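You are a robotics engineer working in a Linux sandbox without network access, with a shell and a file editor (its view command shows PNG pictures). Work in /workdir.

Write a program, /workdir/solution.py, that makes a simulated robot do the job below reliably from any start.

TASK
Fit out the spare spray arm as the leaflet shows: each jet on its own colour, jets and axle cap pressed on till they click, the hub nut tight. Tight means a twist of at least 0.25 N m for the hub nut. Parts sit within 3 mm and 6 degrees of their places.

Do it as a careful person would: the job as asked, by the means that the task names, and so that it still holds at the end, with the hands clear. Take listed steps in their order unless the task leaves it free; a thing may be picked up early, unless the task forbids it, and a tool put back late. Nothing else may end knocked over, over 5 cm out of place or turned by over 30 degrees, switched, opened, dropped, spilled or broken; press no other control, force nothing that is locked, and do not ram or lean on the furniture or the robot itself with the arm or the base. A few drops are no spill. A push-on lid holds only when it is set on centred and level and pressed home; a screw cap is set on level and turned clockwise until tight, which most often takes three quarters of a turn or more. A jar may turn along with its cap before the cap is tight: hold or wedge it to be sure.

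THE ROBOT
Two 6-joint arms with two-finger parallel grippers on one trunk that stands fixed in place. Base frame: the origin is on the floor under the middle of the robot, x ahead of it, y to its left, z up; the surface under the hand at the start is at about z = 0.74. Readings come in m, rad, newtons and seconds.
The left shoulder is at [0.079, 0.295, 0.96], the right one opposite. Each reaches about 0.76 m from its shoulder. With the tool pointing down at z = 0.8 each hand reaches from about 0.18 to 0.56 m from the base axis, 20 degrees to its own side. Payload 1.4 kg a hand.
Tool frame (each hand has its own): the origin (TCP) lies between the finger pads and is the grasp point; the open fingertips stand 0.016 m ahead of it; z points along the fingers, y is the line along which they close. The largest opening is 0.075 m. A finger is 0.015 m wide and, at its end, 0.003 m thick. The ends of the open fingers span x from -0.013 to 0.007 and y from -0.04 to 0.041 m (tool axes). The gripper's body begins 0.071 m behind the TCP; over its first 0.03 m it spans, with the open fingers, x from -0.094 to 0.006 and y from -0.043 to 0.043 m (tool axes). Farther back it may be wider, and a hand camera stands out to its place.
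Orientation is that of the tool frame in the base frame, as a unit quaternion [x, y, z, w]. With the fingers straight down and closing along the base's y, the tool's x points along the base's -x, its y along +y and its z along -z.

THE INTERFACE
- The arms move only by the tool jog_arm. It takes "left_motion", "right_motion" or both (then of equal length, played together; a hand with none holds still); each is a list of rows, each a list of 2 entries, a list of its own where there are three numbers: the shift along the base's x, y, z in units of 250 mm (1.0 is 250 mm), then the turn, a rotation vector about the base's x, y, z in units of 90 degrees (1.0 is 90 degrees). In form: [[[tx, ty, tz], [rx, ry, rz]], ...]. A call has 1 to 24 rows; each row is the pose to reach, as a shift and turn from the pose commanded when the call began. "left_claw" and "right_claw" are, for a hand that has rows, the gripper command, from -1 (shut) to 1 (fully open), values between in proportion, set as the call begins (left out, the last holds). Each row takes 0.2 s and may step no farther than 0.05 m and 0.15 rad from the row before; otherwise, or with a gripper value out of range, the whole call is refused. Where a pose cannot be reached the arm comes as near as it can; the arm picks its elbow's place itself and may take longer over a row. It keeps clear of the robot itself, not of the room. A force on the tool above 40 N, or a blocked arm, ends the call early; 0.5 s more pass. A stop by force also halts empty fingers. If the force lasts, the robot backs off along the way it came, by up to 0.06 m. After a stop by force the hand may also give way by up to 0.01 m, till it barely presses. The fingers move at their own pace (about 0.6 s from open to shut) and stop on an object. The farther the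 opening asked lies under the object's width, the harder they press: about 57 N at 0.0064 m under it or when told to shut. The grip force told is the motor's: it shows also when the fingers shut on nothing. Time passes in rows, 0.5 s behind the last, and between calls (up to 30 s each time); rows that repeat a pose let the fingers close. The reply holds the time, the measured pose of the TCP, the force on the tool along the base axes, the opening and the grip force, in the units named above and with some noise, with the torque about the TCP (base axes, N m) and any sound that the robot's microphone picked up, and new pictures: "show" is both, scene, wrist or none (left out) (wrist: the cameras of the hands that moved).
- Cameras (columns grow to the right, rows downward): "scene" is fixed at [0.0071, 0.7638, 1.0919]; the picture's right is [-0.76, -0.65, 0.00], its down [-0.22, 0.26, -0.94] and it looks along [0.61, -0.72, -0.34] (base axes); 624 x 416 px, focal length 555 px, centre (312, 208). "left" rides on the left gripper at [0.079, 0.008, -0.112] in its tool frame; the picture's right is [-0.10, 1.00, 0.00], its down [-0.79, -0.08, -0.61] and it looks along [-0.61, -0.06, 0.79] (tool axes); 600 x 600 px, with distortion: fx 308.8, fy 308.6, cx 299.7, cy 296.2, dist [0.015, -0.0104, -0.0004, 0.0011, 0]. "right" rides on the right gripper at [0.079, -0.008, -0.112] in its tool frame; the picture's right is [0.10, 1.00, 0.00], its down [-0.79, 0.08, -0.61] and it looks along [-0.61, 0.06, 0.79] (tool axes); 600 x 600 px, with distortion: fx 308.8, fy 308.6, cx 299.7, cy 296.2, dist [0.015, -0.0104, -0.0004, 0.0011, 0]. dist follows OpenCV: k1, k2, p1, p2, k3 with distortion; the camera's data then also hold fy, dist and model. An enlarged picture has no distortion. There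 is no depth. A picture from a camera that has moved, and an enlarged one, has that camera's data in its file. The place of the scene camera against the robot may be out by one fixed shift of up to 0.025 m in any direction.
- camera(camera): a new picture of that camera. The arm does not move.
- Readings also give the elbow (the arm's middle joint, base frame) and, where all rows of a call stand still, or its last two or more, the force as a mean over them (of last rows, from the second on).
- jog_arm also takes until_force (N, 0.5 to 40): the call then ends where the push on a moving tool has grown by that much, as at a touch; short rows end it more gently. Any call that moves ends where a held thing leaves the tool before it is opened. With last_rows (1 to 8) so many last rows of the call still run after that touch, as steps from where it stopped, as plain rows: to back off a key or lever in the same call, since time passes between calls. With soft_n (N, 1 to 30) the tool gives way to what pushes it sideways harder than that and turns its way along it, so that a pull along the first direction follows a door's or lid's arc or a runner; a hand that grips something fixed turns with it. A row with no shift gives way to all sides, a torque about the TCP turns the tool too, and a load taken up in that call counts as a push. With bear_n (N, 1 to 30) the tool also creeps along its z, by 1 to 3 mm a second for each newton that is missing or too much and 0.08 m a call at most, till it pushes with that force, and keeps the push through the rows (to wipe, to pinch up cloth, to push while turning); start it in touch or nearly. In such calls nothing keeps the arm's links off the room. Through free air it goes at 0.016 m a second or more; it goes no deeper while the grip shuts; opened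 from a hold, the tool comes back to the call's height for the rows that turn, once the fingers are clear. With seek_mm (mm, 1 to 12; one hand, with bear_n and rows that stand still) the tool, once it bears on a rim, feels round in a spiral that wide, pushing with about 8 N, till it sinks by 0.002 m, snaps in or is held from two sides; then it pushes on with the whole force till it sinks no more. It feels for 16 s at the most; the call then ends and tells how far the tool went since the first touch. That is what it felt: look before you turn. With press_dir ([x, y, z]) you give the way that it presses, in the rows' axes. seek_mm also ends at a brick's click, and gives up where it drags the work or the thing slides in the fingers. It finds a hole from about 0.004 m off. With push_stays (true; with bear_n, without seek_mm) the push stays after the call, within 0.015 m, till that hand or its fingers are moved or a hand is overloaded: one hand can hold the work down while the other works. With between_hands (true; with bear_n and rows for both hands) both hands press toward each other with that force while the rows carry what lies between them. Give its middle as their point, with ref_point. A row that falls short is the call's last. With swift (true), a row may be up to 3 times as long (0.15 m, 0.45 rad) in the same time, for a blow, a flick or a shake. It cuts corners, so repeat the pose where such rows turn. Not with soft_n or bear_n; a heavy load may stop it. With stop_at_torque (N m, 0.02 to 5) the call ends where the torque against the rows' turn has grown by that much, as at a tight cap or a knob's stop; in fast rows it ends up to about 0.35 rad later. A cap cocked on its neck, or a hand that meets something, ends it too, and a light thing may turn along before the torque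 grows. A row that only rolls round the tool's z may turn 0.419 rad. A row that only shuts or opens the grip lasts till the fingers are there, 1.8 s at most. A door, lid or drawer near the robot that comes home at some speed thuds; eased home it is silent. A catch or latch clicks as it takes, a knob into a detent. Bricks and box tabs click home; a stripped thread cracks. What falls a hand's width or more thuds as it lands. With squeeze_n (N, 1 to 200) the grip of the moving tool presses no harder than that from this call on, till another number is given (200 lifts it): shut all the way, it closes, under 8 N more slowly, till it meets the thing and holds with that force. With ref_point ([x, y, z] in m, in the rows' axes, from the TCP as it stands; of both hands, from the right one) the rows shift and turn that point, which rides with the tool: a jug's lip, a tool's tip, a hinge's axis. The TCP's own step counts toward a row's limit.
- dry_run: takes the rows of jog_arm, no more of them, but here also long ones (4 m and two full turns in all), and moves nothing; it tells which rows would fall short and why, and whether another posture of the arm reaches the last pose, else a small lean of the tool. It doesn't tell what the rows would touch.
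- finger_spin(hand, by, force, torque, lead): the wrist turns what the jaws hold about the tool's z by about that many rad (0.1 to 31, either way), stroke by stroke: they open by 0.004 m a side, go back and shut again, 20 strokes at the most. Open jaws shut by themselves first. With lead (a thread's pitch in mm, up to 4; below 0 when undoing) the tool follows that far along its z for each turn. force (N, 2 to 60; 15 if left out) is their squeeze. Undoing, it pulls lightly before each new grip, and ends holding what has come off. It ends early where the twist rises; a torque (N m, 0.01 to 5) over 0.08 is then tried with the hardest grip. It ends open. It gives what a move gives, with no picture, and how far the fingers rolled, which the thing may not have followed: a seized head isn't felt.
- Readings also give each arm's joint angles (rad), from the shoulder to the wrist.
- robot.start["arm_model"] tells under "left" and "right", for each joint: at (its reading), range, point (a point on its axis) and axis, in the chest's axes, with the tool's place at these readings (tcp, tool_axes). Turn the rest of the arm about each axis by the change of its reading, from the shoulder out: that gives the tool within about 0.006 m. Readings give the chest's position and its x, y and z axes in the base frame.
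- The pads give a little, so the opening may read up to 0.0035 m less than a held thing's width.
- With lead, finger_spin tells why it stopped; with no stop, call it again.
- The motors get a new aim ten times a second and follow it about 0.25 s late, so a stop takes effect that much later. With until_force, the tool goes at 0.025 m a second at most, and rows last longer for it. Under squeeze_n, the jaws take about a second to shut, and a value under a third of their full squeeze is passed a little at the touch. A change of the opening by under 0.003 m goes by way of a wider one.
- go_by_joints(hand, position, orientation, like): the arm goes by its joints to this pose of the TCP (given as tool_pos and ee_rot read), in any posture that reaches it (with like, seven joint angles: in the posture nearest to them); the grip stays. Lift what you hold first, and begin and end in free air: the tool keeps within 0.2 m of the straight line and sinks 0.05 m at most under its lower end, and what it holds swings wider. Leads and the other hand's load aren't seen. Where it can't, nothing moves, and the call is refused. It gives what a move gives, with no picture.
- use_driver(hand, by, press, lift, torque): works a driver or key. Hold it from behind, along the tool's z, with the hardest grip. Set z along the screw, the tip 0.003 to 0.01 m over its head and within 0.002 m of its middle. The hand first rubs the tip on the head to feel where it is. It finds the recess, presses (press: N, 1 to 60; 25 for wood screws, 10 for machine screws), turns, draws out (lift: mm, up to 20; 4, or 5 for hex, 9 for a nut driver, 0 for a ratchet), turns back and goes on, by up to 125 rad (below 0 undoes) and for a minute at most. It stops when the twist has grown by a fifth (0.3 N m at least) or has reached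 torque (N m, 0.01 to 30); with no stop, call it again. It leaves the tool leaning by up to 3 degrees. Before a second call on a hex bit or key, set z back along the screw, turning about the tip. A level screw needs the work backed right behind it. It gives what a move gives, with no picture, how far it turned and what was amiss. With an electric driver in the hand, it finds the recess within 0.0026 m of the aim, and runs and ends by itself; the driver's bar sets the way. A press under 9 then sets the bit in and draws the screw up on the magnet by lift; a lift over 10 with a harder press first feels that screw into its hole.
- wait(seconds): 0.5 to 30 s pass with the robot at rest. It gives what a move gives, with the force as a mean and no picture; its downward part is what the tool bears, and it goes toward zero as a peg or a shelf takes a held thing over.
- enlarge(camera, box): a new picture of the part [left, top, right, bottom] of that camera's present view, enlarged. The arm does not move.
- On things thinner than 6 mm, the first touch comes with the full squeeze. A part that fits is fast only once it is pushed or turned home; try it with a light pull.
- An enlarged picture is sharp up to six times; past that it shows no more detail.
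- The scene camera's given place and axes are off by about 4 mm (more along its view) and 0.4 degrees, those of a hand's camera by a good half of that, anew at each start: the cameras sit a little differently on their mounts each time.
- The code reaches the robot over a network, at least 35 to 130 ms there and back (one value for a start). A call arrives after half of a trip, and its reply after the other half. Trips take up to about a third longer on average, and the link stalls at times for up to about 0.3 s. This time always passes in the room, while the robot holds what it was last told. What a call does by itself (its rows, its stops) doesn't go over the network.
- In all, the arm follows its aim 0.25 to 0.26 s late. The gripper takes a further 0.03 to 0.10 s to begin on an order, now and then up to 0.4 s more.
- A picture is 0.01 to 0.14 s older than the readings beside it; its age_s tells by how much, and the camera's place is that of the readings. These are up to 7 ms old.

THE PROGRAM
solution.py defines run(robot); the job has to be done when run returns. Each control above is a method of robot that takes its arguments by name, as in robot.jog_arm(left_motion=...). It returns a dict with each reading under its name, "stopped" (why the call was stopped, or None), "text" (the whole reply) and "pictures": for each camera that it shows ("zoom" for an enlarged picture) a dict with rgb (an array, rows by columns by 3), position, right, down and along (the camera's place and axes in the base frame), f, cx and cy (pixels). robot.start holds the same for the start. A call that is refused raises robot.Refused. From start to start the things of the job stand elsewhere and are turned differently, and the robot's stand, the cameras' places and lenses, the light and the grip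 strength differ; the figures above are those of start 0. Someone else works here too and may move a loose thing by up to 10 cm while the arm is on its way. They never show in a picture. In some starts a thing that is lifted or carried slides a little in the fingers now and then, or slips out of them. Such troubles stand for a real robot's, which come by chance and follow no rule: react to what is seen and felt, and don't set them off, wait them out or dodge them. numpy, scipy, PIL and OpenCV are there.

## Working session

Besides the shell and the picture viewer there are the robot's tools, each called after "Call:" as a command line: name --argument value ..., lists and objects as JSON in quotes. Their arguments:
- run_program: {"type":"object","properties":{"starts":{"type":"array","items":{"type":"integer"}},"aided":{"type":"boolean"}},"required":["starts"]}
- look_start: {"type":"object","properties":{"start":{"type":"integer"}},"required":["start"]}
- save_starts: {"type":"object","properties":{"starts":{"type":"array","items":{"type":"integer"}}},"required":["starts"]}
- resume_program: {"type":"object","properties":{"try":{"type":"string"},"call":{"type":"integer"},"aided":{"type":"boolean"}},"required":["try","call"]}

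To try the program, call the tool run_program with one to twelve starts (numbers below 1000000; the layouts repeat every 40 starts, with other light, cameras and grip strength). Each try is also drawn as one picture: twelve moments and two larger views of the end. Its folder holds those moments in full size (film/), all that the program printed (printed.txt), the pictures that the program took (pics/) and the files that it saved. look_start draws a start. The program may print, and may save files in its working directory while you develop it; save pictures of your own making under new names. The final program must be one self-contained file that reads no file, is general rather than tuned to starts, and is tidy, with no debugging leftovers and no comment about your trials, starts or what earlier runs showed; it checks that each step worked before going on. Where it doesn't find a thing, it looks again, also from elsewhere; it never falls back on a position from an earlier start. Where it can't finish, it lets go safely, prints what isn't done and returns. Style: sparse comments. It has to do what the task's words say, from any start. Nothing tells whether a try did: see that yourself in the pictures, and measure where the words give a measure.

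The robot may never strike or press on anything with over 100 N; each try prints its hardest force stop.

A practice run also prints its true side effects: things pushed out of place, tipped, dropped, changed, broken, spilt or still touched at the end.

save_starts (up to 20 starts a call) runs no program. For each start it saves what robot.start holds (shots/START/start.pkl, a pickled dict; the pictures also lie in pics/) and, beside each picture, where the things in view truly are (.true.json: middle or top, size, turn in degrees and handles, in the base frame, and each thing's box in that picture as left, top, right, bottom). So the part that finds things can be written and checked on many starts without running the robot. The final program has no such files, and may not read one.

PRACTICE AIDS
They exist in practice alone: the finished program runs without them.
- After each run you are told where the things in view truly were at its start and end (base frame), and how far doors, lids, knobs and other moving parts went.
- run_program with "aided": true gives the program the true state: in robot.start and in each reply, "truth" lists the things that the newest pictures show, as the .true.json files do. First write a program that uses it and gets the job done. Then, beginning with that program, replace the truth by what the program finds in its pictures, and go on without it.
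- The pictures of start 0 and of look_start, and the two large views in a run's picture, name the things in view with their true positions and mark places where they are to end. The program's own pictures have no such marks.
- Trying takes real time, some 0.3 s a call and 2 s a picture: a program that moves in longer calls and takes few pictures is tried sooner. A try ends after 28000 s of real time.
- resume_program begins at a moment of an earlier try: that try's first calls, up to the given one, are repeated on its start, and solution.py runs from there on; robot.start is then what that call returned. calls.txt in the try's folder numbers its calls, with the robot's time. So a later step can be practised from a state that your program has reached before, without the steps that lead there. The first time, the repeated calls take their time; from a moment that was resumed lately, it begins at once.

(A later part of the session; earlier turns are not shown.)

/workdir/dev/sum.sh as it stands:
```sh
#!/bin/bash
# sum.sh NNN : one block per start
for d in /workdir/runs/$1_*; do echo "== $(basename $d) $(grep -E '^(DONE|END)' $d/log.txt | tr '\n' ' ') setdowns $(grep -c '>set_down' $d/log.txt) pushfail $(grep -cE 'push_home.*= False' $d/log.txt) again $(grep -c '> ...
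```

Call:
run_program --starts '[20,21,23,26,27,28,29,31,32,34,35,39]' --aided true

```text
start 20: the program ran to its end; ended at 889 s after 637 calls; force stops 0; side effects: none; picture: runs/025_start20/film.png
truly, at the start (base frame, m): spare spray arm middle [0.444, -0.092, 0.766], turned -90.0 degrees; hub seal middle [0.384, 0.207, 0.755], turned -90.0 degrees; bearing bush middle [0.342, 0.362, 0.746], turned -57.0 degrees; thrust washer middle [0.459, -0.389, 0.754], turned -90.0 degrees; spray disc middle [0.262, -0.229, 0.747], turned 58.0 degrees; red spray jet middle [0.341, 0.286, 0.752], turned -64.0 degrees; blue spray jet middle [0.23, 0.208, 0.748], turned 38.0 degrees; yellow spray jet middle [0.61, -0.483, 0.748], turned 116.0 degrees; blue spray jet middle [0.415, 0.299, 0.752], turned -63.0 degrees; blue spray jet middle [0.637, -0.334, 0.748], turned 170.0 degrees; red spray jet middle [0.255, 0.297, 0.748], turned 68.0 degrees; hub nut middle [0.245, 0.149, 0.748], turned -55.0 degrees; axle cap middle [0.55, -0.429, 0.752], turned -169.0 degrees; grey narrow tray middle [0.419, 0.243, 0.747], turned -90.0 degrees; beige narrow tray middle [0.419, -0.427, 0.747], turned -90.0 degrees; red tea towel middle [0.438, -0.619, 0.76], its own corners [[0.321, -0.624, 0.741], [0.413, -0.659, 0.741], [0.566, -0.568, 0.741], [0.474, -0.649, 0.774]], 17% lying open
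truly, at the end (base frame, m): spare spray arm middle [0.441, -0.092, 0.766], turned -92.0 degrees; hub seal middle [0.441, -0.093, 0.763], turned -118.0 degrees; bearing bush middle [0.441, -0.093, 0.772], turned -155.0 degrees; spray disc middle [0.437, -0.242, 0.77], turned 31.0 degrees; red spray jet middle [0.447, 0.103, 0.766], turned -71.0 degrees; blue spray jet middle [0.449, -0.02, 0.766], turned 126.0 degrees; yellow spray jet middle [0.433, -0.152, 0.766], turned 144.0 degrees; blue spray jet middle [0.449, 0.063, 0.766], turned -36.0 degrees; yellow spray jet middle [0.441, 0.023, 0.766], turned -115.0 degrees; blue spray jet middle [0.443, -0.189, 0.766], turned -173.0 degrees; red spray jet middle [0.434, -0.29, 0.766], turned -7.0 degrees; hub nut middle [0.441, -0.092, 0.786], turned -60.0 degrees; axle cap middle [0.436, -0.242, 0.786], turned -160.0 degrees; green glass cloth middle [0.405, 0.46, 0.764], its own corners [[0.45, 0.504, 0.743], [0.416, 0.399, 0.741], [0.462, 0.416, 0.773], [0.378, 0.571, 0.741]], 20% lying open; red tea towel middle [0.438, -0.619, 0.76], its own corners [[0.321, -0.624, 0.741], [0.413, -0.659, 0.741], [0.566, -0.568, 0.741], [0.474, -0.649, 0.774]], 17% lying open; beige narrow tray middle [0.419, -0.427, 0.747], turned -90.0 degrees
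done 13

start 21: the program ran to its end; ended at 6042 s after 1701 calls; force stops 0; side effects: none; picture: runs/025_start21/film.png
truly, at the start (base frame, m): spare spray arm middle [0.444, -0.092, 0.766], turned -90.0 degrees; hub seal middle [0.384, 0.207, 0.755], turned -90.0 degrees; bearing bush middle [0.524, 0.133, 0.746], turned -119.0 degrees; thrust washer middle [0.468, -0.43, 0.754], turned -88.0 degrees; spray disc middle [0.257, -0.233, 0.747], turned 78.0 degrees; red spray jet middle [0.244, 0.35, 0.748], turned -4.0 degrees; blue spray jet middle [0.29, 0.401, 0.748], turned -175.0 degrees; yellow spray jet middle [0.325, -0.298, 0.748], turned -91.0 degrees; blue spray jet middle [0.45, 0.269, 0.752], turned 33.0 degrees; yellow spray jet middle [0.518, 0.387, 0.748], turned 29.0 degrees; blue spray jet middle [0.582, -0.32, 0.748], turned -28.0 degrees; red spray jet middle [0.457, 0.374, 0.748], turned 84.0 degrees; hub nut middle [0.592, 0.309, 0.748], turned -10.0 degrees; axle cap middle [0.271, -0.336, 0.748], turned 152.0 degrees; beige narrow tray middle [0.429, -0.47, 0.747], turned -88.0 degrees; red tea towel middle [0.438, -0.619, 0.76], its own corners [[0.321, -0.624, 0.741], [0.413, -0.659, 0.741], [0.566, -0.568, 0.741], [0.474, -0.649, 0.774]], 17% lying open
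truly, at the end (base frame, m): spare spray arm middle [0.411, -0.147, 0.766], turned -92.0 degrees; hub seal middle [0.384, 0.207, 0.755], turned -90.0 degrees; bearing bush middle [0.524, 0.133, 0.746], turned -119.0 degrees; thrust washer middle [0.468, -0.43, 0.754], turned -88.0 degrees; spray disc middle [0.257, -0.233, 0.747], turned 78.0 degrees; red spray jet middle [0.403, -0.345, 0.766], turned -121.0 degrees; blue spray jet middle [0.42, -0.075, 0.766], turned 105.0 degrees; yellow spray jet middle [0.411, -0.032, 0.766], turned -90.0 degrees; blue spray jet middle [0.42, 0.008, 0.766], turned 17.0 degrees; yellow spray jet middle [0.402, -0.207, 0.766], turned -30.0 degrees; blue spray jet middle [0.412, -0.244, 0.766], turned -26.0 degrees; red spray jet middle [0.419, 0.048, 0.766], turned 77.0 degrees; hub nut middle [0.592, 0.309, 0.748], turned -10.0 degrees; axle cap middle [0.271, -0.336, 0.748], turned 152.0 degrees; grey narrow tray middle [0.418, 0.243, 0.747], turned -90.0 degrees; red tea towel middle [0.438, -0.619, 0.76], its own corners [[0.321, -0.624, 0.741], [0.413, -0.659, 0.741], [0.566, -0.568, 0.741], [0.474, -0.649, 0.774]], 17% lying open
done 7

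start 23: the program ran to its end; ended at 817 s after 626 calls; force stops 0; side effects: none; picture: runs/025_start23/film.png
truly, at the start (base frame, m): spare spray arm middle [0.479, 0.014, 0.766], turned -90.0 degrees; hub seal middle [0.419, 0.313, 0.755], turned -90.0 degrees; bearing bush middle [0.304, 0.171, 0.746], turned -44.0 degrees; thrust washer middle [0.494, -0.283, 0.754], turned -90.0 degrees; spray disc middle [0.364, -0.288, 0.751], turned 11.0 degrees; red spray jet middle [0.591, 0.219, 0.748], turned 139.0 degrees; blue spray jet middle [0.639, 0.366, 0.748], turned -38.0 degrees; yellow spray jet middle [0.661, -0.335, 0.748], turned 20.0 degrees; blue spray jet middle [0.277, 0.28, 0.748], turned -45.0 degrees; yellow spray jet middle [0.385, 0.206, 0.748], turned 85.0 degrees; blue spray jet middle [0.429, -0.224, 0.748], turned -92.0 degrees; red spray jet middle [0.59, 0.36, 0.752], turned 2.0 degrees; hub nut middle [0.465, 0.392, 0.752], turned -54.0 degrees; axle cap middle [0.31, -0.214, 0.748], turned -44.0 degrees; grey narrow tray middle [0.454, 0.349, 0.747], turned -90.0 degrees; green glass cloth middle [0.441, 0.567, 0.764], its own corners [[0.485, 0.61, 0.743], [0.451, 0.505, 0.741], [0.498, 0.522, 0.773], [0.414, 0.677, 0.741]], 20% lying open
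truly, at the end (base frame, m): spare spray arm middle [0.488, 0.013, 0.766], turned -92.0 degrees; hub seal middle [0.487, 0.013, 0.763], turned -118.0 degrees; bearing bush middle [0.487, 0.013, 0.772], turned -34.0 degrees; spray disc middle [0.482, -0.137, 0.77], turned -7.0 degrees; red spray jet middle [0.495, 0.208, 0.766], turned 143.0 degrees; blue spray jet middle [0.497, 0.168, 0.766], turned -59.0 degrees; yellow spray jet middle [0.479, -0.047, 0.766], turned 34.0 degrees; blue spray jet middle [0.497, 0.084, 0.766], turned -34.0 degrees; yellow spray jet middle [0.488, 0.128, 0.766], turned 86.0 degrees; blue spray jet middle [0.489, -0.084, 0.766], turned -148.0 degrees; red spray jet middle [0.48, -0.185, 0.766], turned -51.0 degrees; hub nut middle [0.488, 0.013, 0.786], turned -153.0 degrees; axle cap middle [0.482, -0.137, 0.786], turned -82.0 degrees; green glass cloth middle [0.441, 0.567, 0.764], its own corners [[0.485, 0.61, 0.743], [0.451, 0.505, 0.741], [0.498, 0.522, 0.773], [0.414, 0.677, 0.741]], 20% lying open; red tea towel middle [0.473, -0.513, 0.76], its own corners [[0.356, -0.518, 0.741], [0.448, -0.553, 0.741], [0.602, -0.462, 0.741], [0.509, -0.543, 0.774]], 17% lying open; grey narrow tray middle [0.454, 0.35, 0.747], turned -90.0 degrees
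done 13

start 26: the program ran to its end; ended at 734 s after 589 calls; force stops 0; side effects: none; picture: runs/025_start26/film.png
truly, at the start (base frame, m): spare spray arm middle [0.444, 0.049, 0.766], turned -90.0 degrees; hub seal middle [0.384, 0.349, 0.755], turned -90.0 degrees; bearing bush middle [0.353, 0.519, 0.746], turned 56.0 degrees; thrust washer middle [0.459, -0.263, 0.754], turned -88.0 degrees; spray disc middle [0.63, -0.358, 0.747], turned -121.0 degrees; red spray jet middle [0.545, 0.336, 0.752], turned 2.0 degrees; blue spray jet middle [0.479, 0.419, 0.752], turned 30.0 degrees; yellow spray jet middle [0.302, -0.265, 0.752], turned -151.0 degrees; blue spray jet middle [0.585, 0.486, 0.748], turned 138.0 degrees; yellow spray jet middle [0.279, 0.274, 0.748], turned 137.0 degrees; blue spray jet middle [0.504, -0.288, 0.752], turned -131.0 degrees; red spray jet middle [0.588, 0.411, 0.748], turned -47.0 degrees; hub nut middle [0.29, 0.214, 0.748], turned -148.0 degrees; axle cap middle [0.611, -0.197, 0.748], turned -51.0 degrees; green glass cloth middle [0.405, 0.602, 0.764], its own corners [[0.45, 0.645, 0.743], [0.416, 0.541, 0.741], [0.462, 0.557, 0.773], [0.378, 0.713, 0.741]], 20% lying open; grey narrow tray middle [0.419, 0.385, 0.747], turned -90.0 degrees
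truly, at the end (base frame, m): spare spray arm middle [0.45, 0.048, 0.766], turned -91.0 degrees; bearing bush middle [0.451, 0.048, 0.772], turned -6.0 degrees; spray disc middle [0.447, -0.102, 0.77], turned -158.0 degrees; red spray jet middle [0.455, 0.243, 0.766], turned 3.0 degrees; blue spray jet middle [0.457, 0.203, 0.766], turned 10.0 degrees; yellow spray jet middle [0.443, -0.012, 0.766], turned -137.0 degrees; blue spray jet middle [0.458, 0.12, 0.766], turned 121.0 degrees; yellow spray jet middle [0.449, 0.163, 0.766], turned 125.0 degrees; blue spray jet middle [0.453, -0.049, 0.766], turned -111.0 degrees; red spray jet middle [0.445, -0.15, 0.766], turned -88.0 degrees; hub nut middle [0.45, 0.048, 0.786], turned -174.0 degrees; axle cap middle [0.447, -0.102, 0.786], turned -44.0 degrees; green glass cloth middle [0.405, 0.602, 0.764], its own corners [[0.45, 0.645, 0.742], [0.416, 0.541, 0.741], [0.46, 0.556, 0.772], [0.378, 0.712, 0.741]], 20% lying open; red tea towel middle [0.438, -0.478, 0.76], its own corners [[0.321, -0.483, 0.741], [0.413, -0.518, 0.741], [0.566, -0.427, 0.741], [0.474, -0.508, 0.774]], 17% lying open; grey narrow tray middle [0.419, 0.385, 0.747], turned -90.0 degrees; beige narrow tray middle [0.421, -0.303, 0.747], turned -88.0 degrees
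done 13

start 27: the program ran to its end; ended at 838 s after 624 calls; force stops 0; side effects: none; picture: runs/025_start27/film.png
truly, at the start (base frame, m): spare spray arm middle [0.444, -0.021, 0.766], turned -90.0 degrees; hub seal middle [0.388, 0.279, 0.755], turned -94.0 degrees; bearing bush middle [0.279, 0.475, 0.746], turned -17.0 degrees; thrust washer middle [0.459, -0.318, 0.754], turned -90.0 degrees; spray disc middle [0.284, -0.175, 0.747], turned -138.0 degrees; red spray jet middle [0.471, 0.418, 0.748], turned -93.0 degrees; blue spray jet middle [0.624, 0.34, 0.748], turned -123.0 degrees; yellow spray jet middle [0.559, -0.203, 0.748], turned 177.0 degrees; blue spray jet middle [0.253, 0.143, 0.748], turned -50.0 degrees; yellow spray jet middle [0.386, 0.382, 0.752], turned 23.0 degrees; blue spray jet middle [0.382, -0.249, 0.748], turned 73.0 degrees; red spray jet middle [0.584, 0.241, 0.748], turned 161.0 degrees; hub nut middle [0.421, 0.346, 0.752], turned -47.0 degrees; axle cap middle [0.424, -0.364, 0.752], turned -27.0 degrees; beige narrow tray middle [0.419, -0.356, 0.747], turned -90.0 degrees; grey narrow tray middle [0.425, 0.313, 0.747], turned -94.0 degrees
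truly, at the end (base frame, m): spare spray arm middle [0.437, -0.021, 0.766], turned -94.0 degrees; hub seal middle [0.437, -0.022, 0.763], turned -124.0 degrees; bearing bush middle [0.437, -0.022, 0.772], turned -111.0 degrees; spray disc middle [0.427, -0.171, 0.77], turned -118.0 degrees; red spray jet middle [0.45, 0.173, 0.766], turned -110.0 degrees; blue spray jet middle [0.448, 0.05, 0.766], turned -167.0 degrees; yellow spray jet middle [0.427, -0.081, 0.766], turned -176.0 degrees; blue spray jet middle [0.45, 0.133, 0.766], turned -8.0 degrees; yellow spray jet middle [0.441, 0.094, 0.766], turned -86.0 degrees; blue spray jet middle [0.436, -0.118, 0.766], turned 54.0 degrees; hub nut middle [0.437, -0.021, 0.786], turned -99.0 degrees; axle cap middle [0.427, -0.171, 0.786], turned -8.0 degrees; green glass cloth middle [0.405, 0.531, 0.764], its own corners [[0.45, 0.575, 0.743], [0.416, 0.47, 0.741], [0.463, 0.487, 0.773], [0.378, 0.642, 0.741]], 20% lying open; red tea towel middle [0.438, -0.549, 0.76], its own corners [[0.321, -0.554, 0.741], [0.413, -0.588, 0.741], [0.566, -0.497, 0.741], [0.474, -0.579, 0.774]], 17% lying open; beige narrow tray middle [0.419, -0.356, 0.747], turned -90.0 degrees; grey narrow tray middle [0.425, 0.313, 0.747], turned -94.0 degrees
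done 13

start 28: the program ran to its end; ended at 901 s after 715 calls; force stops 0; side effects: none; picture: runs/025_start28/film.png
truly, at the start (base frame, m): spare spray arm middle [0.515, -0.163, 0.766], turned -90.0 degrees; hub seal middle [0.454, 0.137, 0.755], turned -90.0 degrees; bearing bush middle [0.542, 0.137, 0.75], turned 136.0 degrees; thrust washer middle [0.529, -0.46, 0.754], turned -90.0 degrees; spray disc middle [0.437, -0.451, 0.751], turned 155.0 degrees; red spray jet middle [0.652, 0.043, 0.748], turned 179.0 degrees; yellow spray jet middle [0.573, -0.393, 0.748], turned 89.0 degrees; blue spray jet middle [0.337, 0.029, 0.748], turned 118.0 degrees; yellow spray jet middle [0.501, 0.24, 0.752], turned 43.0 degrees; blue spray jet middle [0.623, -0.484, 0.752], turned 176.0 degrees; red spray jet middle [0.614, 0.208, 0.752], turned -22.0 degrees; hub nut middle [0.324, 0.274, 0.748], turned 36.0 degrees; axle cap middle [0.417, -0.375, 0.748], turned 32.0 degrees; green glass cloth middle [0.476, 0.39, 0.764], its own corners [[0.521, 0.433, 0.743], [0.487, 0.328, 0.741], [0.533, 0.345, 0.773], [0.449, 0.5, 0.741]], 20% lying open; beige narrow tray middle [0.489, -0.498, 0.747], turned -90.0 degrees; red tea towel middle [0.509, -0.69, 0.76], its own corners [[0.392, -0.695, 0.741], [0.483, -0.73, 0.741], [0.637, -0.639, 0.741], [0.544, -0.72, 0.774]], 17% lying open
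truly, at the end (base frame, m): spare spray arm middle [0.517, -0.162, 0.766], turned -93.0 degrees; hub seal middle [0.517, -0.162, 0.763], turned -137.0 degrees; bearing bush middle [0.517, -0.163, 0.772], turned 100.0 degrees; spray disc middle [0.507, -0.312, 0.77], turned -107.0 degrees; red spray jet middle [0.505, -0.36, 0.766], turned 122.0 degrees; blue spray jet middle [0.527, -0.091, 0.766], turned -117.0 degrees; yellow spray jet middle [0.507, -0.222, 0.766], turned 95.0 degrees; blue spray jet middle [0.529, -0.008, 0.766], turned 126.0 degrees; yellow spray jet middle [0.52, -0.047, 0.766], turned 111.0 degrees; blue spray jet middle [0.516, -0.259, 0.766], turned 177.0 degrees; red spray jet middle [0.528, 0.032, 0.766], turned -23.0 degrees; hub nut middle [0.517, -0.162, 0.786], turned -61.0 degrees; axle cap middle [0.508, -0.312, 0.786], turned 32.0 degrees; beige narrow tray middle [0.489, -0.498, 0.747], turned -90.0 degrees; green glass cloth middle [0.476, 0.39, 0.764], its own corners [[0.521, 0.433, 0.743], [0.487, 0.328, 0.741], [0.533, 0.345, 0.773], [0.449, 0.5, 0.741]], 20% lying open; red tea towel middle [0.509, -0.69, 0.76], its own corners [[0.392, -0.695, 0.741], [0.483, -0.73, 0.741], [0.637, -0.639, 0.741], [0.544, -0.72, 0.774]], 17% lying open
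done 13

start 29: the program ran to its end; ended at 772 s after 603 calls; force stops 0; side effects: none; picture: runs/025_start29/film.png
truly, at the start (base frame, m): spare spray arm middle [0.444, -0.163, 0.766], turned -90.0 degrees; hub seal middle [0.384, 0.137, 0.755], turned -90.0 degrees; bearing bush middle [0.251, 0.276, 0.746], turned -123.0 degrees; thrust washer middle [0.461, -0.471, 0.754], turned -86.0 degrees; spray disc middle [0.54, -0.482, 0.751], turned 143.0 degrees; red spray jet middle [0.544, 0.318, 0.748], turned 0.0 degrees; blue spray jet middle [0.338, 0.074, 0.748], turned 171.0 degrees; yellow spray jet middle [0.64, -0.436, 0.748], turned -128.0 degrees; blue spray jet middle [0.45, 0.18, 0.752], turned -104.0 degrees; yellow spray jet middle [0.585, 0.069, 0.748], turned 121.0 degrees; blue spray jet middle [0.557, -0.377, 0.748], turned 174.0 degrees; red spray jet middle [0.239, 0.149, 0.748], turned 62.0 degrees; hub nut middle [0.273, 0.031, 0.748], turned -145.0 degrees; axle cap middle [0.403, -0.562, 0.752], turned -46.0 degrees; grey narrow tray middle [0.419, 0.173, 0.747], turned -90.0 degrees; beige narrow tray middle [0.424, -0.511, 0.747], turned -86.0 degrees
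truly, at the end (base frame, m): spare spray arm middle [0.45, -0.158, 0.766], turned -92.0 degrees; hub seal middle [0.45, -0.159, 0.763], turned -119.0 degrees; bearing bush middle [0.45, -0.159, 0.772], turned 155.0 degrees; spray disc middle [0.445, -0.308, 0.77], turned -173.0 degrees; red spray jet middle [0.456, 0.037, 0.766], turned -5.0 degrees; blue spray jet middle [0.458, -0.003, 0.766], turned -149.0 degrees; yellow spray jet middle [0.442, -0.218, 0.766], turned -106.0 degrees; blue spray jet middle [0.458, -0.086, 0.766], turned -143.0 degrees; yellow spray jet middle [0.45, -0.043, 0.766], turned 118.0 degrees; blue spray jet middle [0.452, -0.255, 0.766], turned 176.0 degrees; red spray jet middle [0.444, -0.356, 0.766], turned -8.0 degrees; hub nut middle [0.45, -0.158, 0.786], turned 160.0 degrees; axle cap middle [0.446, -0.308, 0.786], turned -51.0 degrees; beige narrow tray middle [0.424, -0.512, 0.747], turned -86.0 degrees; green glass cloth middle [0.405, 0.39, 0.764], its own corners [[0.45, 0.433, 0.743], [0.416, 0.328, 0.741], [0.462, 0.345, 0.773], [0.378, 0.5, 0.741]], 20% lying open; red tea towel middle [0.438, -0.69, 0.76], its own corners [[0.321, -0.695, 0.741], [0.413, -0.73, 0.741], [0.566, -0.639, 0.741], [0.474, -0.72, 0.774]], 17% lying open
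done 13

start 31: the program ran to its end; ended at 842 s after 648 calls; force stops 0; side effects: none; picture: runs/025_start31/film.png
truly, at the start (base frame, m): spare spray arm middle [0.476, 0.021, 0.766], turned -87.0 degrees; hub seal middle [0.418, 0.327, 0.755], turned -91.0 degrees; bearing bush middle [0.308, 0.18, 0.746], turned 16.0 degrees; thrust washer middle [0.501, -0.297, 0.754], turned -88.0 degrees; spray disc middle [0.322, -0.166, 0.747], turned -15.0 degrees; red spray jet middle [0.387, 0.396, 0.752], turned 113.0 degrees; blue spray jet middle [0.51, 0.296, 0.752], turned 128.0 degrees; yellow spray jet middle [0.333, -0.376, 0.752], turned -86.0 degrees; blue spray jet middle [0.579, 0.371, 0.752], turned -160.0 degrees; yellow spray jet middle [0.664, 0.4, 0.748], turned -133.0 degrees; blue spray jet middle [0.418, -0.196, 0.748], turned -19.0 degrees; red spray jet middle [0.29, 0.39, 0.748], turned -101.0 degrees; hub nut middle [0.441, 0.418, 0.752], turned -153.0 degrees; axle cap middle [0.424, -0.381, 0.752], turned 118.0 degrees; grey narrow tray middle [0.453, 0.363, 0.747], turned -91.0 degrees; beige narrow tray middle [0.462, -0.337, 0.747], turned -88.0 degrees
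truly, at the end (base frame, m): spare spray arm middle [0.482, 0.019, 0.766], turned -88.0 degrees; hub seal middle [0.482, 0.018, 0.763], turned -115.0 degrees; bearing bush middle [0.482, 0.019, 0.772], turned 16.0 degrees; spray disc middle [0.486, -0.131, 0.77], turned -81.0 degrees; red spray jet middle [0.477, 0.213, 0.766], turned 84.0 degrees; blue spray jet middle [0.486, 0.091, 0.766], turned 89.0 degrees; yellow spray jet middle [0.478, -0.042, 0.766], turned -76.0 degrees; blue spray jet middle [0.481, 0.174, 0.766], turned -167.0 degrees; yellow spray jet middle [0.475, 0.133, 0.766], turned -157.0 degrees; blue spray jet middle [0.49, -0.078, 0.766], turned -18.0 degrees; red spray jet middle [0.488, -0.179, 0.766], turned -161.0 degrees; hub nut middle [0.482, 0.019, 0.786], turned 82.0 degrees; axle cap middle [0.486, -0.131, 0.786], turned 137.0 degrees; green glass cloth middle [0.441, 0.567, 0.764], its own corners [[0.485, 0.61, 0.743], [0.451, 0.505, 0.741], [0.498, 0.522, 0.773], [0.414, 0.677, 0.741]], 20% lying open; red tea towel middle [0.473, -0.513, 0.76], its own corners [[0.356, -0.518, 0.741], [0.448, -0.553, 0.741], [0.602, -0.462, 0.741], [0.509, -0.543, 0.774]], 17% lying open; grey narrow tray middle [0.453, 0.363, 0.747], turned -91.0 degrees
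done 13

start 32: the program ran to its end; ended at 806 s after 663 calls; force stops 0; side effects: none; picture: runs/025_start32/film.png
truly, at the start (base frame, m): spare spray arm middle [0.479, 0.014, 0.766], turned -90.0 degrees; hub seal middle [0.426, 0.308, 0.755], turned -93.0 degrees; bearing bush middle [0.323, 0.199, 0.746], turned -94.0 degrees; thrust washer middle [0.494, -0.283, 0.754], turned -90.0 degrees; spray disc middle [0.368, -0.209, 0.747], turned -146.0 degrees; red spray jet middle [0.272, 0.26, 0.748], turned -72.0 degrees; blue spray jet middle [0.494, 0.289, 0.752], turned -94.0 degrees; yellow spray jet middle [0.284, -0.241, 0.748], turned -167.0 degrees; blue spray jet middle [0.583, 0.454, 0.748], turned 32.0 degrees; yellow spray jet middle [0.575, 0.337, 0.752], turned 73.0 degrees; blue spray jet middle [0.465, -0.376, 0.752], turned 34.0 degrees; red spray jet middle [0.289, 0.479, 0.748], turned 116.0 degrees; hub nut middle [0.717, 0.391, 0.748], turned -112.0 degrees; axle cap middle [0.671, -0.235, 0.748], turned 109.0 degrees; grey narrow tray middle [0.463, 0.342, 0.747], turned -93.0 degrees; beige narrow tray middle [0.454, -0.321, 0.747], turned -90.0 degrees
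truly, at the end (base frame, m): spare spray arm middle [0.486, 0.015, 0.766], turned -91.0 degrees; hub seal middle [0.486, 0.015, 0.763], turned -117.0 degrees; bearing bush middle [0.486, 0.015, 0.772], turned -109.0 degrees; spray disc middle [0.483, -0.135, 0.77], turned 167.0 degrees; blue spray jet middle [0.491, 0.17, 0.766], turned -100.0 degrees; yellow spray jet middle [0.479, -0.045, 0.766], turned -155.0 degrees; blue spray jet middle [0.493, 0.087, 0.766], turned -33.0 degrees; yellow spray jet middle [0.484, 0.13, 0.766], turned 52.0 degrees; blue spray jet middle [0.489, -0.082, 0.766], turned -10.0 degrees; red spray jet middle [0.489, 0.21, 0.766], turned 74.0 degrees; hub nut middle [0.486, 0.015, 0.786], turned -159.0 degrees; axle cap middle [0.483, -0.135, 0.786], turned 114.0 degrees; green glass cloth middle [0.441, 0.567, 0.764], its own corners [[0.485, 0.61, 0.743], [0.451, 0.505, 0.741], [0.498, 0.522, 0.773], [0.414, 0.677, 0.741]], 20% lying open; red tea towel middle [0.473, -0.513, 0.76], its own corners [[0.356, -0.518, 0.741], [0.448, -0.553, 0.741], [0.602, -0.462, 0.741], [0.509, -0.543, 0.774]], 17% lying open; grey narrow tray middle [0.463, 0.342, 0.747], turned -93.0 degrees; beige narrow tray middle [0.453, -0.32, 0.747], turned -90.0 degrees
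done 13

start 34: the program ran to its end; ended at 778 s after 623 calls; force stops 0; side effects: none; picture: runs/025_start34/film.png
truly, at the start (base frame, m): spare spray arm middle [0.444, -0.021, 0.766], turned -90.0 degrees; hub seal middle [0.384, 0.278, 0.755], turned -90.0 degrees; bearing bush middle [0.512, 0.359, 0.75], turned 18.0 degrees; thrust washer middle [0.459, -0.318, 0.754], turned -90.0 degrees; spray disc middle [0.334, -0.39, 0.751], turned 85.0 degrees; red spray jet middle [0.309, 0.357, 0.752], turned 135.0 degrees; blue spray jet middle [0.586, 0.397, 0.748], turned 146.0 degrees; yellow spray jet middle [0.529, -0.218, 0.748], turned -75.0 degrees; blue spray jet middle [0.285, 0.123, 0.748], turned -6.0 degrees; yellow spray jet middle [0.309, 0.416, 0.748], turned -6.0 degrees; blue spray jet middle [0.291, -0.19, 0.748], turned 73.0 degrees; red spray jet middle [0.498, 0.46, 0.748], turned -46.0 degrees; hub nut middle [0.263, 0.182, 0.748], turned 156.0 degrees; axle cap middle [0.637, -0.429, 0.748], turned 155.0 degrees; beige narrow tray middle [0.419, -0.356, 0.747], turned -90.0 degrees; green glass cloth middle [0.405, 0.531, 0.764], its own corners [[0.45, 0.575, 0.743], [0.416, 0.47, 0.741], [0.463, 0.487, 0.773], [0.378, 0.642, 0.741]], 20% lying open
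truly, at the end (base frame, m): spare spray arm middle [0.437, -0.023, 0.766], turned -93.0 degrees; hub seal middle [0.438, -0.023, 0.763], turned -114.0 degrees; bearing bush middle [0.438, -0.024, 0.772], turned 33.0 degrees; spray disc middle [0.429, -0.174, 0.77], turned 84.0 degrees; red spray jet middle [0.426, -0.221, 0.766], turned 61.0 degrees; blue spray jet middle [0.448, 0.048, 0.766], turned 90.0 degrees; yellow spray jet middle [0.428, -0.083, 0.766], turned -68.0 degrees; blue spray jet middle [0.449, 0.131, 0.766], turned 16.0 degrees; yellow spray jet middle [0.44, 0.092, 0.766], turned -88.0 degrees; blue spray jet middle [0.437, -0.12, 0.766], turned 39.0 degrees; red spray jet middle [0.449, 0.171, 0.766], turned -55.0 degrees; hub nut middle [0.437, -0.023, 0.786], turned 171.0 degrees; axle cap middle [0.429, -0.173, 0.786], turned 178.0 degrees; green glass cloth middle [0.405, 0.531, 0.764], its own corners [[0.45, 0.575, 0.743], [0.416, 0.47, 0.741], [0.463, 0.487, 0.773], [0.378, 0.642, 0.741]], 20% lying open; red tea towel middle [0.438, -0.549, 0.76], its own corners [[0.321, -0.554, 0.741], [0.413, -0.588, 0.741], [0.566, -0.497, 0.741], [0.474, -0.579, 0.774]], 17% lying open; beige narrow tray middle [0.419, -0.356, 0.747], turned -90.0 degrees
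done 13

start 35: the program ran to its end; ended at 756 s after 592 calls; force stops 0; side effects: none; picture: runs/025_start35/film.png
truly, at the start (base frame, m): spare spray arm middle [0.409, -0.057, 0.766], turned -90.0 degrees; hub seal middle [0.348, 0.243, 0.755], turned -90.0 degrees; bearing bush middle [0.505, 0.32, 0.75], turned 36.0 degrees; thrust washer middle [0.426, -0.369, 0.754], turned -89.0 degrees; spray disc middle [0.608, -0.396, 0.747], turned 54.0 degrees; red spray jet middle [0.245, 0.063, 0.748], turned 3.0 degrees; blue spray jet middle [0.427, 0.381, 0.748], turned 97.0 degrees; yellow spray jet middle [0.283, -0.357, 0.752], turned 129.0 degrees; blue spray jet middle [0.553, 0.145, 0.748], turned -171.0 degrees; yellow spray jet middle [0.455, 0.216, 0.752], turned -172.0 degrees; blue spray jet middle [0.242, -0.212, 0.748], turned 138.0 degrees; red spray jet middle [0.23, 0.107, 0.748], turned 70.0 degrees; hub nut middle [0.38, 0.331, 0.752], turned -124.0 degrees; axle cap middle [0.395, -0.435, 0.752], turned -135.0 degrees; grey narrow tray middle [0.383, 0.279, 0.747], turned -90.0 degrees; green glass cloth middle [0.37, 0.496, 0.764], its own corners [[0.415, 0.539, 0.743], [0.381, 0.435, 0.741], [0.427, 0.451, 0.773], [0.343, 0.606, 0.741]], 20% lying open
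truly, at the end (base frame, m): spare spray arm middle [0.407, -0.053, 0.766], turned -92.0 degrees; hub seal middle [0.407, -0.053, 0.763], turned -107.0 degrees; bearing bush middle [0.408, -0.053, 0.772], turned -3.0 degrees; spray disc middle [0.403, -0.203, 0.77], turned 20.0 degrees; red spray jet middle [0.414, 0.142, 0.766], turned 61.0 degrees; blue spray jet middle [0.416, 0.102, 0.766], turned 26.0 degrees; yellow spray jet middle [0.399, -0.112, 0.766], turned -165.0 degrees; blue spray jet middle [0.416, 0.019, 0.766], turned 156.0 degrees; yellow spray jet middle [0.407, 0.062, 0.766], turned 91.0 degrees; blue spray jet middle [0.409, -0.15, 0.766], turned 91.0 degrees; red spray jet middle [0.401, -0.251, 0.766], turned 27.0 degrees; hub nut middle [0.407, -0.053, 0.786], turned -104.0 degrees; axle cap middle [0.402, -0.203, 0.786], turned -106.0 degrees; green glass cloth middle [0.37, 0.496, 0.764], its own corners [[0.415, 0.539, 0.743], [0.381, 0.435, 0.741], [0.427, 0.451, 0.773], [0.343, 0.606, 0.741]], 20% lying open; red tea towel middle [0.402, -0.584, 0.76], its own corners [[0.285, -0.589, 0.741], [0.377, -0.624, 0.741], [0.531, -0.533, 0.741], [0.438, -0.614, 0.774]], 17% lying open; beige narrow tray middle [0.386, -0.408, 0.747], turned -89.0 degrees
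done 13

start 39: the program ran to its end; ended at 1048 s after 740 calls; force stops 0; side effects: none; picture: runs/025_start39/film.png
truly, at the start (base frame, m): spare spray arm middle [0.55, -0.127, 0.766], turned -90.0 degrees; hub seal middle [0.501, 0.169, 0.755], turned -93.0 degrees; bearing bush middle [0.371, 0.371, 0.746], turned -20.0 degrees; thrust washer middle [0.556, -0.417, 0.754], turned -78.0 degrees; spray disc middle [0.511, -0.476, 0.751], turned 57.0 degrees; red spray jet middle [0.433, 0.325, 0.748], turned -172.0 degrees; blue spray jet middle [0.402, 0.272, 0.752], turned 114.0 degrees; yellow spray jet middle [0.694, -0.473, 0.748], turned -161.0 degrees; yellow spray jet middle [0.35, 0.25, 0.748], turned 33.0 degrees; blue spray jet middle [0.373, -0.375, 0.748], turned -3.0 degrees; red spray jet middle [0.738, 0.285, 0.748], turned -158.0 degrees; hub nut middle [0.397, 0.025, 0.748], turned 120.0 degrees; axle cap middle [0.373, -0.269, 0.748], turned -179.0 degrees; green glass cloth middle [0.511, 0.425, 0.764], its own corners [[0.556, 0.468, 0.743], [0.522, 0.364, 0.741], [0.569, 0.381, 0.773], [0.484, 0.536, 0.741]], 20% lying open; grey narrow tray middle [0.538, 0.204, 0.747], turned -93.0 degrees
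truly, at the end (base frame, m): spare spray arm middle [0.549, -0.123, 0.766], turned -94.0 degrees; hub seal middle [0.548, -0.123, 0.763], turned -106.0 degrees; bearing bush middle [0.549, -0.123, 0.772], turned -18.0 degrees; spray disc middle [0.539, -0.273, 0.77], turned 21.0 degrees; red spray jet middle [0.562, 0.071, 0.766], turned 178.0 degrees; blue spray jet middle [0.562, 0.031, 0.766], turned 84.0 degrees; yellow spray jet middle [0.552, -0.008, 0.766], turned 16.0 degrees; blue spray jet middle [0.559, -0.052, 0.766], turned 27.0 degrees; red spray jet middle [0.535, -0.321, 0.766], turned 148.0 degrees; hub nut middle [0.549, -0.123, 0.786], turned 91.0 degrees; axle cap middle [0.538, -0.273, 0.786], turned 178.0 degrees; green glass cloth middle [0.511, 0.425, 0.764], its own corners [[0.556, 0.468, 0.743], [0.522, 0.364, 0.741], [0.569, 0.381, 0.773], [0.484, 0.536, 0.741]], 20% lying open; beige narrow tray middle [0.525, -0.463, 0.747], turned -78.0 degrees; red tea towel middle [0.544, -0.655, 0.76], its own corners [[0.427, -0.66, 0.741], [0.519, -0.694, 0.741], [0.672, -0.603, 0.741], [0.58, -0.685, 0.774]], 17% lying open
done 13
```

```bash
cd /workdir; dev/sum.sh 025 4 130; sed -n '/fill seat\[seal/,$p' runs/025_start21/log.txt | grep -v "^	" | cut -c1-160 | head -50; grep "^survey" runs/025_start21/log.txt | cut -c1-1300
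```

```text
== 025_start20 DONE 13 END cpu 85 clock 889  setdowns 1 pushfail 0 again 0 noarm 1
== 025_start21 DONE 7 END cpu 643 clock 6042  setdowns 1 pushfail 0 again 0 noarm 2
CRASH Traceback (most recent call last):
RuntimeError: too long
== 025_start23 DONE 13 END cpu 70 clock 817  setdowns 1 pushfail 1 again 0 noarm 1
== 025_start26 DONE 13 END cpu 63 clock 734  setdowns 0 pushfail 0 again 0 noarm 3
== 025_start27 DONE 13 END cpu 75 clock 838  setdowns 1 pushfail 0 again 0 noarm 2
== 025_start28 DONE 13 END cpu 81 clock 901  setdowns 2 pushfail 4 again 0 noarm 2
measure_load R : the bush sits badly in the fingers t467
== 025_start29 DONE 13 END cpu 69 clock 772  setdowns 0 pushfail 0 again 0 noarm 2
== 025_start31 DONE 13 END cpu 72 clock 842  setdowns 1 pushfail 1 again 0 noarm 3
== 025_start32 DONE 13 END cpu 72 clock 806  setdowns 1 pushfail 1 again 1 noarm 2
== 025_start34 DONE 13 END cpu 68 clock 778  setdowns 1 pushfail 0 again 0 noarm 2
== 025_start35 DONE 13 END cpu 74 clock 756  setdowns 0 pushfail 0 again 0 noarm 2
== 025_start39 DONE 13 END cpu 103 clock 1048  setdowns 5 pushfail 0 again 0 noarm 1
pick L blue jet w1.00 (y-3 l25 s0.0 r0) : the fingers came down on something beside the blue jet t132
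pick L blue jet w1.00 (y-24 l30 s2.5 r0) : the fingers came down on something beside the blue jet t145
pick L blue jet w1.00 (y-25 l-5 s5.0 r0) : the fingers came down on something beside the blue jet t156
>fill seat[seal 0] t420 c303
 plan_pick seal(374.6,182.3,751.0) w1.00 seat[seal 0] = [R (y50 l20 s0.0 r0) None] 
 resting_part v80 seal (536.0,169.7,752.0) [0.752 0.744] = None 
 resting_part v80 seal (424.0,77.7,756.0) [0.756] = None 
 resting_part v80 seal (628.0,123.7,740.0) [0.740] = None 
 sight_arm v81 = [(399.6,-172.8,739.9) R(0.0,0.0,-2.5)] 
 resting_part v81 seal (572.0,283.6,752.0) [0.752 0.744] = fit(584.2,283.0,751.6)(0.00,0.00,1.00) s0.94 n33 q0.87 
 resting_part v81 seal (500.0,119.6,740.0) [0.740] = None 
 resting_part v81 seal (404.0,31.6,756.0) [0.756] = fit(403.6,37.7,762.8)(-0.35,-0.16,0.92) s0.68 n38 q0.69 
 plan_pick seal(374.1,181.3,751.0) w0.80 seat[seal 0] = [R (y50 l20 s0.0 r0) None] 
 resting_part v82 seal (535.6,170.2,752.0) [0.752 0.744] = None 
 resting_part v82 seal (405.6,200.2,752.0) [0.752 0.744] = None 
 resting_part v82 seal (425.6,78.2,740.0) [0.740] = None 
 sight_arm v83 = [(400.1,-172.6,739.8) R(0.0,-0.0,-2.5)] 
 resting_part v83 seal (573.4,284.7,752.0) [0.752 0.744] = None 
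 resting_part v83 seal (501.4,120.7,740.0) [0.740] = None 
 resting_part v83 seal (403.4,30.7,756.0) [0.756] = fit(403.5,37.5,763.0)(-0.36,-0.14,0.92) s0.62 n37 q0.63 
 plan_pick seal(374.1,181.5,751.0) w0.80 seat[seal 0] = [R (y50 l20 s0.0 r0) None] 
 resting_part v84 seal (534.8,170.2,752.0) [0.752 0.744] = None 
 resting_part v84 seal (424.8,78.2,740.0) [0.740] = None 
 resting_part v84 seal (628.8,124.2,740.0) [0.740] = None 
 sight_arm v85 = [(399.8,-172.6,739.8) R(0.0,0.0,-2.5)] 
 resting_part v85 seal (573.3,285.0,752.0) [0.752 0.744] = None 
 resting_part v85 seal (501.3,121.0,740.0) [0.740] = None 
 resting_part v85 seal (403.3,31.0,756.0) [0.756] = fit(401.2,31.3,755.8)(0.00,0.00,1.00) s0.66 n42 q0.71 
 plan_pick seal(374.0,181.6,751.0) w0.78 seat[seal 0] = [R (y50 l20 s0.0 r0) None] 
 resting_part v86 seal (534.6,171.1,752.0) [0.752 0.744] = None 
 resting_part v86 seal (424.6,77.1,740.0) [0.740] = None 
 resting_part v86 seal (412.6,257.1,752.0) [0.752 0.744] = fit(400.4,237.6,749.8)(-0.00,-0.00,1.00) s0.90 n93 q0.93 
 sight_arm v87 = [(399.8,-172.7,740.0) R(-0.0,0.0,-2.5)] 
 resting_part v87 seal (572.9,283.7,752.0) [0.752 0.744] = None 
 resting_part v87 seal (404.9,31.7,756.0) [0.756] = fit(403.4,39.6,762.9)(-0.35,-0.27,0.90) s0.63 n36 q0.64 
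 resting_part v87 seal (500.9,119.7,740.0) [0.740] = None 
 plan_pick seal(374.1,181.5,751.0) w0.80 seat[seal 0] = [R (y50 l20 s0.0 r0) None] 
 resting_part v88 seal (534.4,169.7,752.0) [0.752 0.744] = None 
 resting_part v88 seal (404.4,199.7,752.0) [0.752 0.744] = None 
 resting_part v88 seal (424.4,77.7,740.0) [0.740] = None 
 sight_arm v89 = [(400.2,-172.5,740.0) R(-0.0,-0.0,-2.5)] 
 resting_part v89 seal (572.7,283.1,752.0) [0.752 0.744] = None 
 resting_part v89 seal (500.7,121.1,740.0) [0.740] = None 
 resting_part v89 seal (404.7,31.1,756.0) [0.756] = fit(404.6,38.4,762.8)(-0.37,-0.18,0.91) s0.69 n40 q0.68 
 plan_pick seal(374.2,181.7,751.0) w0.80 seat[seal 0] = [R (y50 l20 s0.0 r0) None] 
 resting_part v90 seal (536.7,169.6,752.0) [0.752 0.744] = fit(535.1,168.6,751.5)(0.36,0.01,0.93) s0.58 n48 q0.62 
 resting_part v90 seal (402.7,199.6,752.0) [0.752 0.744] = None 
 resting_part v90 seal (424.7,77.6,740.0) [0.740] = None 
 sight_arm v91 = [(399.6,-172.4,739.8) R(0.0,0.0,-2.5)] 
 resting_part v91 seal (571.6,285.3,752.0) [0.752 0.744] = fit(583.9,283.2,751.5)(0.00,0.00,1.00) s1.00 n35 q0.86 
 resting_part v91 seal (499.6,121.3,740.0) [0.740] = None 
 resting_part v91 seal (403.6,31.3,756.0) [0.756] = fit(404.3,37.0,762.9)(-0.40,-0.04,0.92) s0.60 n35 q0.62 
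 plan_pick seal(374.0,181.7,751.0) w0.80 seat[seal 0] = [R (y50 l20 s0.0 r0) None] 
survey  = None [seal(374.6,182.3,751.0) w1.00 washer(481.8,-402.9,752.6) w0.96 blue jet(598.3,-293.6,740.1) w0.96 yellow jet(339.7,-273.1,740.7) w0.95 blue jet(280.3,375.4,741.2) w0.94 disc(272.2,-208.1,742.4) w0.93 yellow jet(312.8,-322.5,741.0) w0.93 yellow jet(509.6,361.0,741.0) w0.92 bush(513.9,106.8,740.8) w0.91 disc(245.2,-257.2,741.3) w0.89 blue jet(442.0,244.1,742.5) w0.89 blue jet(569.7,-345.2,740.9) w0.88 red jet(234.3,324.6,739.9) w0.84 cap(285.8,-310.6,739.0) w0.94 bush(537.5,154.7,744.1) w0.63 nut(583.3,282.7,739.8) w0.45 nut(439.8,-119.6,739.8) w0.42 red jet(448.0,347.4,739.9) w0.40 nut(183.9,32.3,740.1) w0.38 seal(183.5,131.6,740.0) w0.36 seal(400.2,232.3,751.7) w0.35 seal(156.9,161.9,739.9) w0.35 nut(182.7,-9.5,740.3) w0.30 nut(436.7,72.7,740.0) w0.27 nut(403.4,24.9,755.6) w0.25 cap(193.2,188.4,740.3) w0.23 blue jet(441.6,-38.7,739.5) w0.15 nut(470.5,-61.3,739.9) w0.14 bush(664.3,129.1,739.9) w0.14 nut(435.0,-309.5,739.6) w0.14 cap(435.2,-273.2,739.6) w0.20 nut(633.9,70.1,740.2) w0.14 cap(152.7,22.2,740.1) w0.19 cap(195.8,-197.0,740.2) w0.16 cap(408.2,-543.2,739.9) w0.16][(425.3,222.2,740.0) (442.6,-439.0,740.0)][(-1.8,0.6,1.0) (3.3,0.5,-2.0)]
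```

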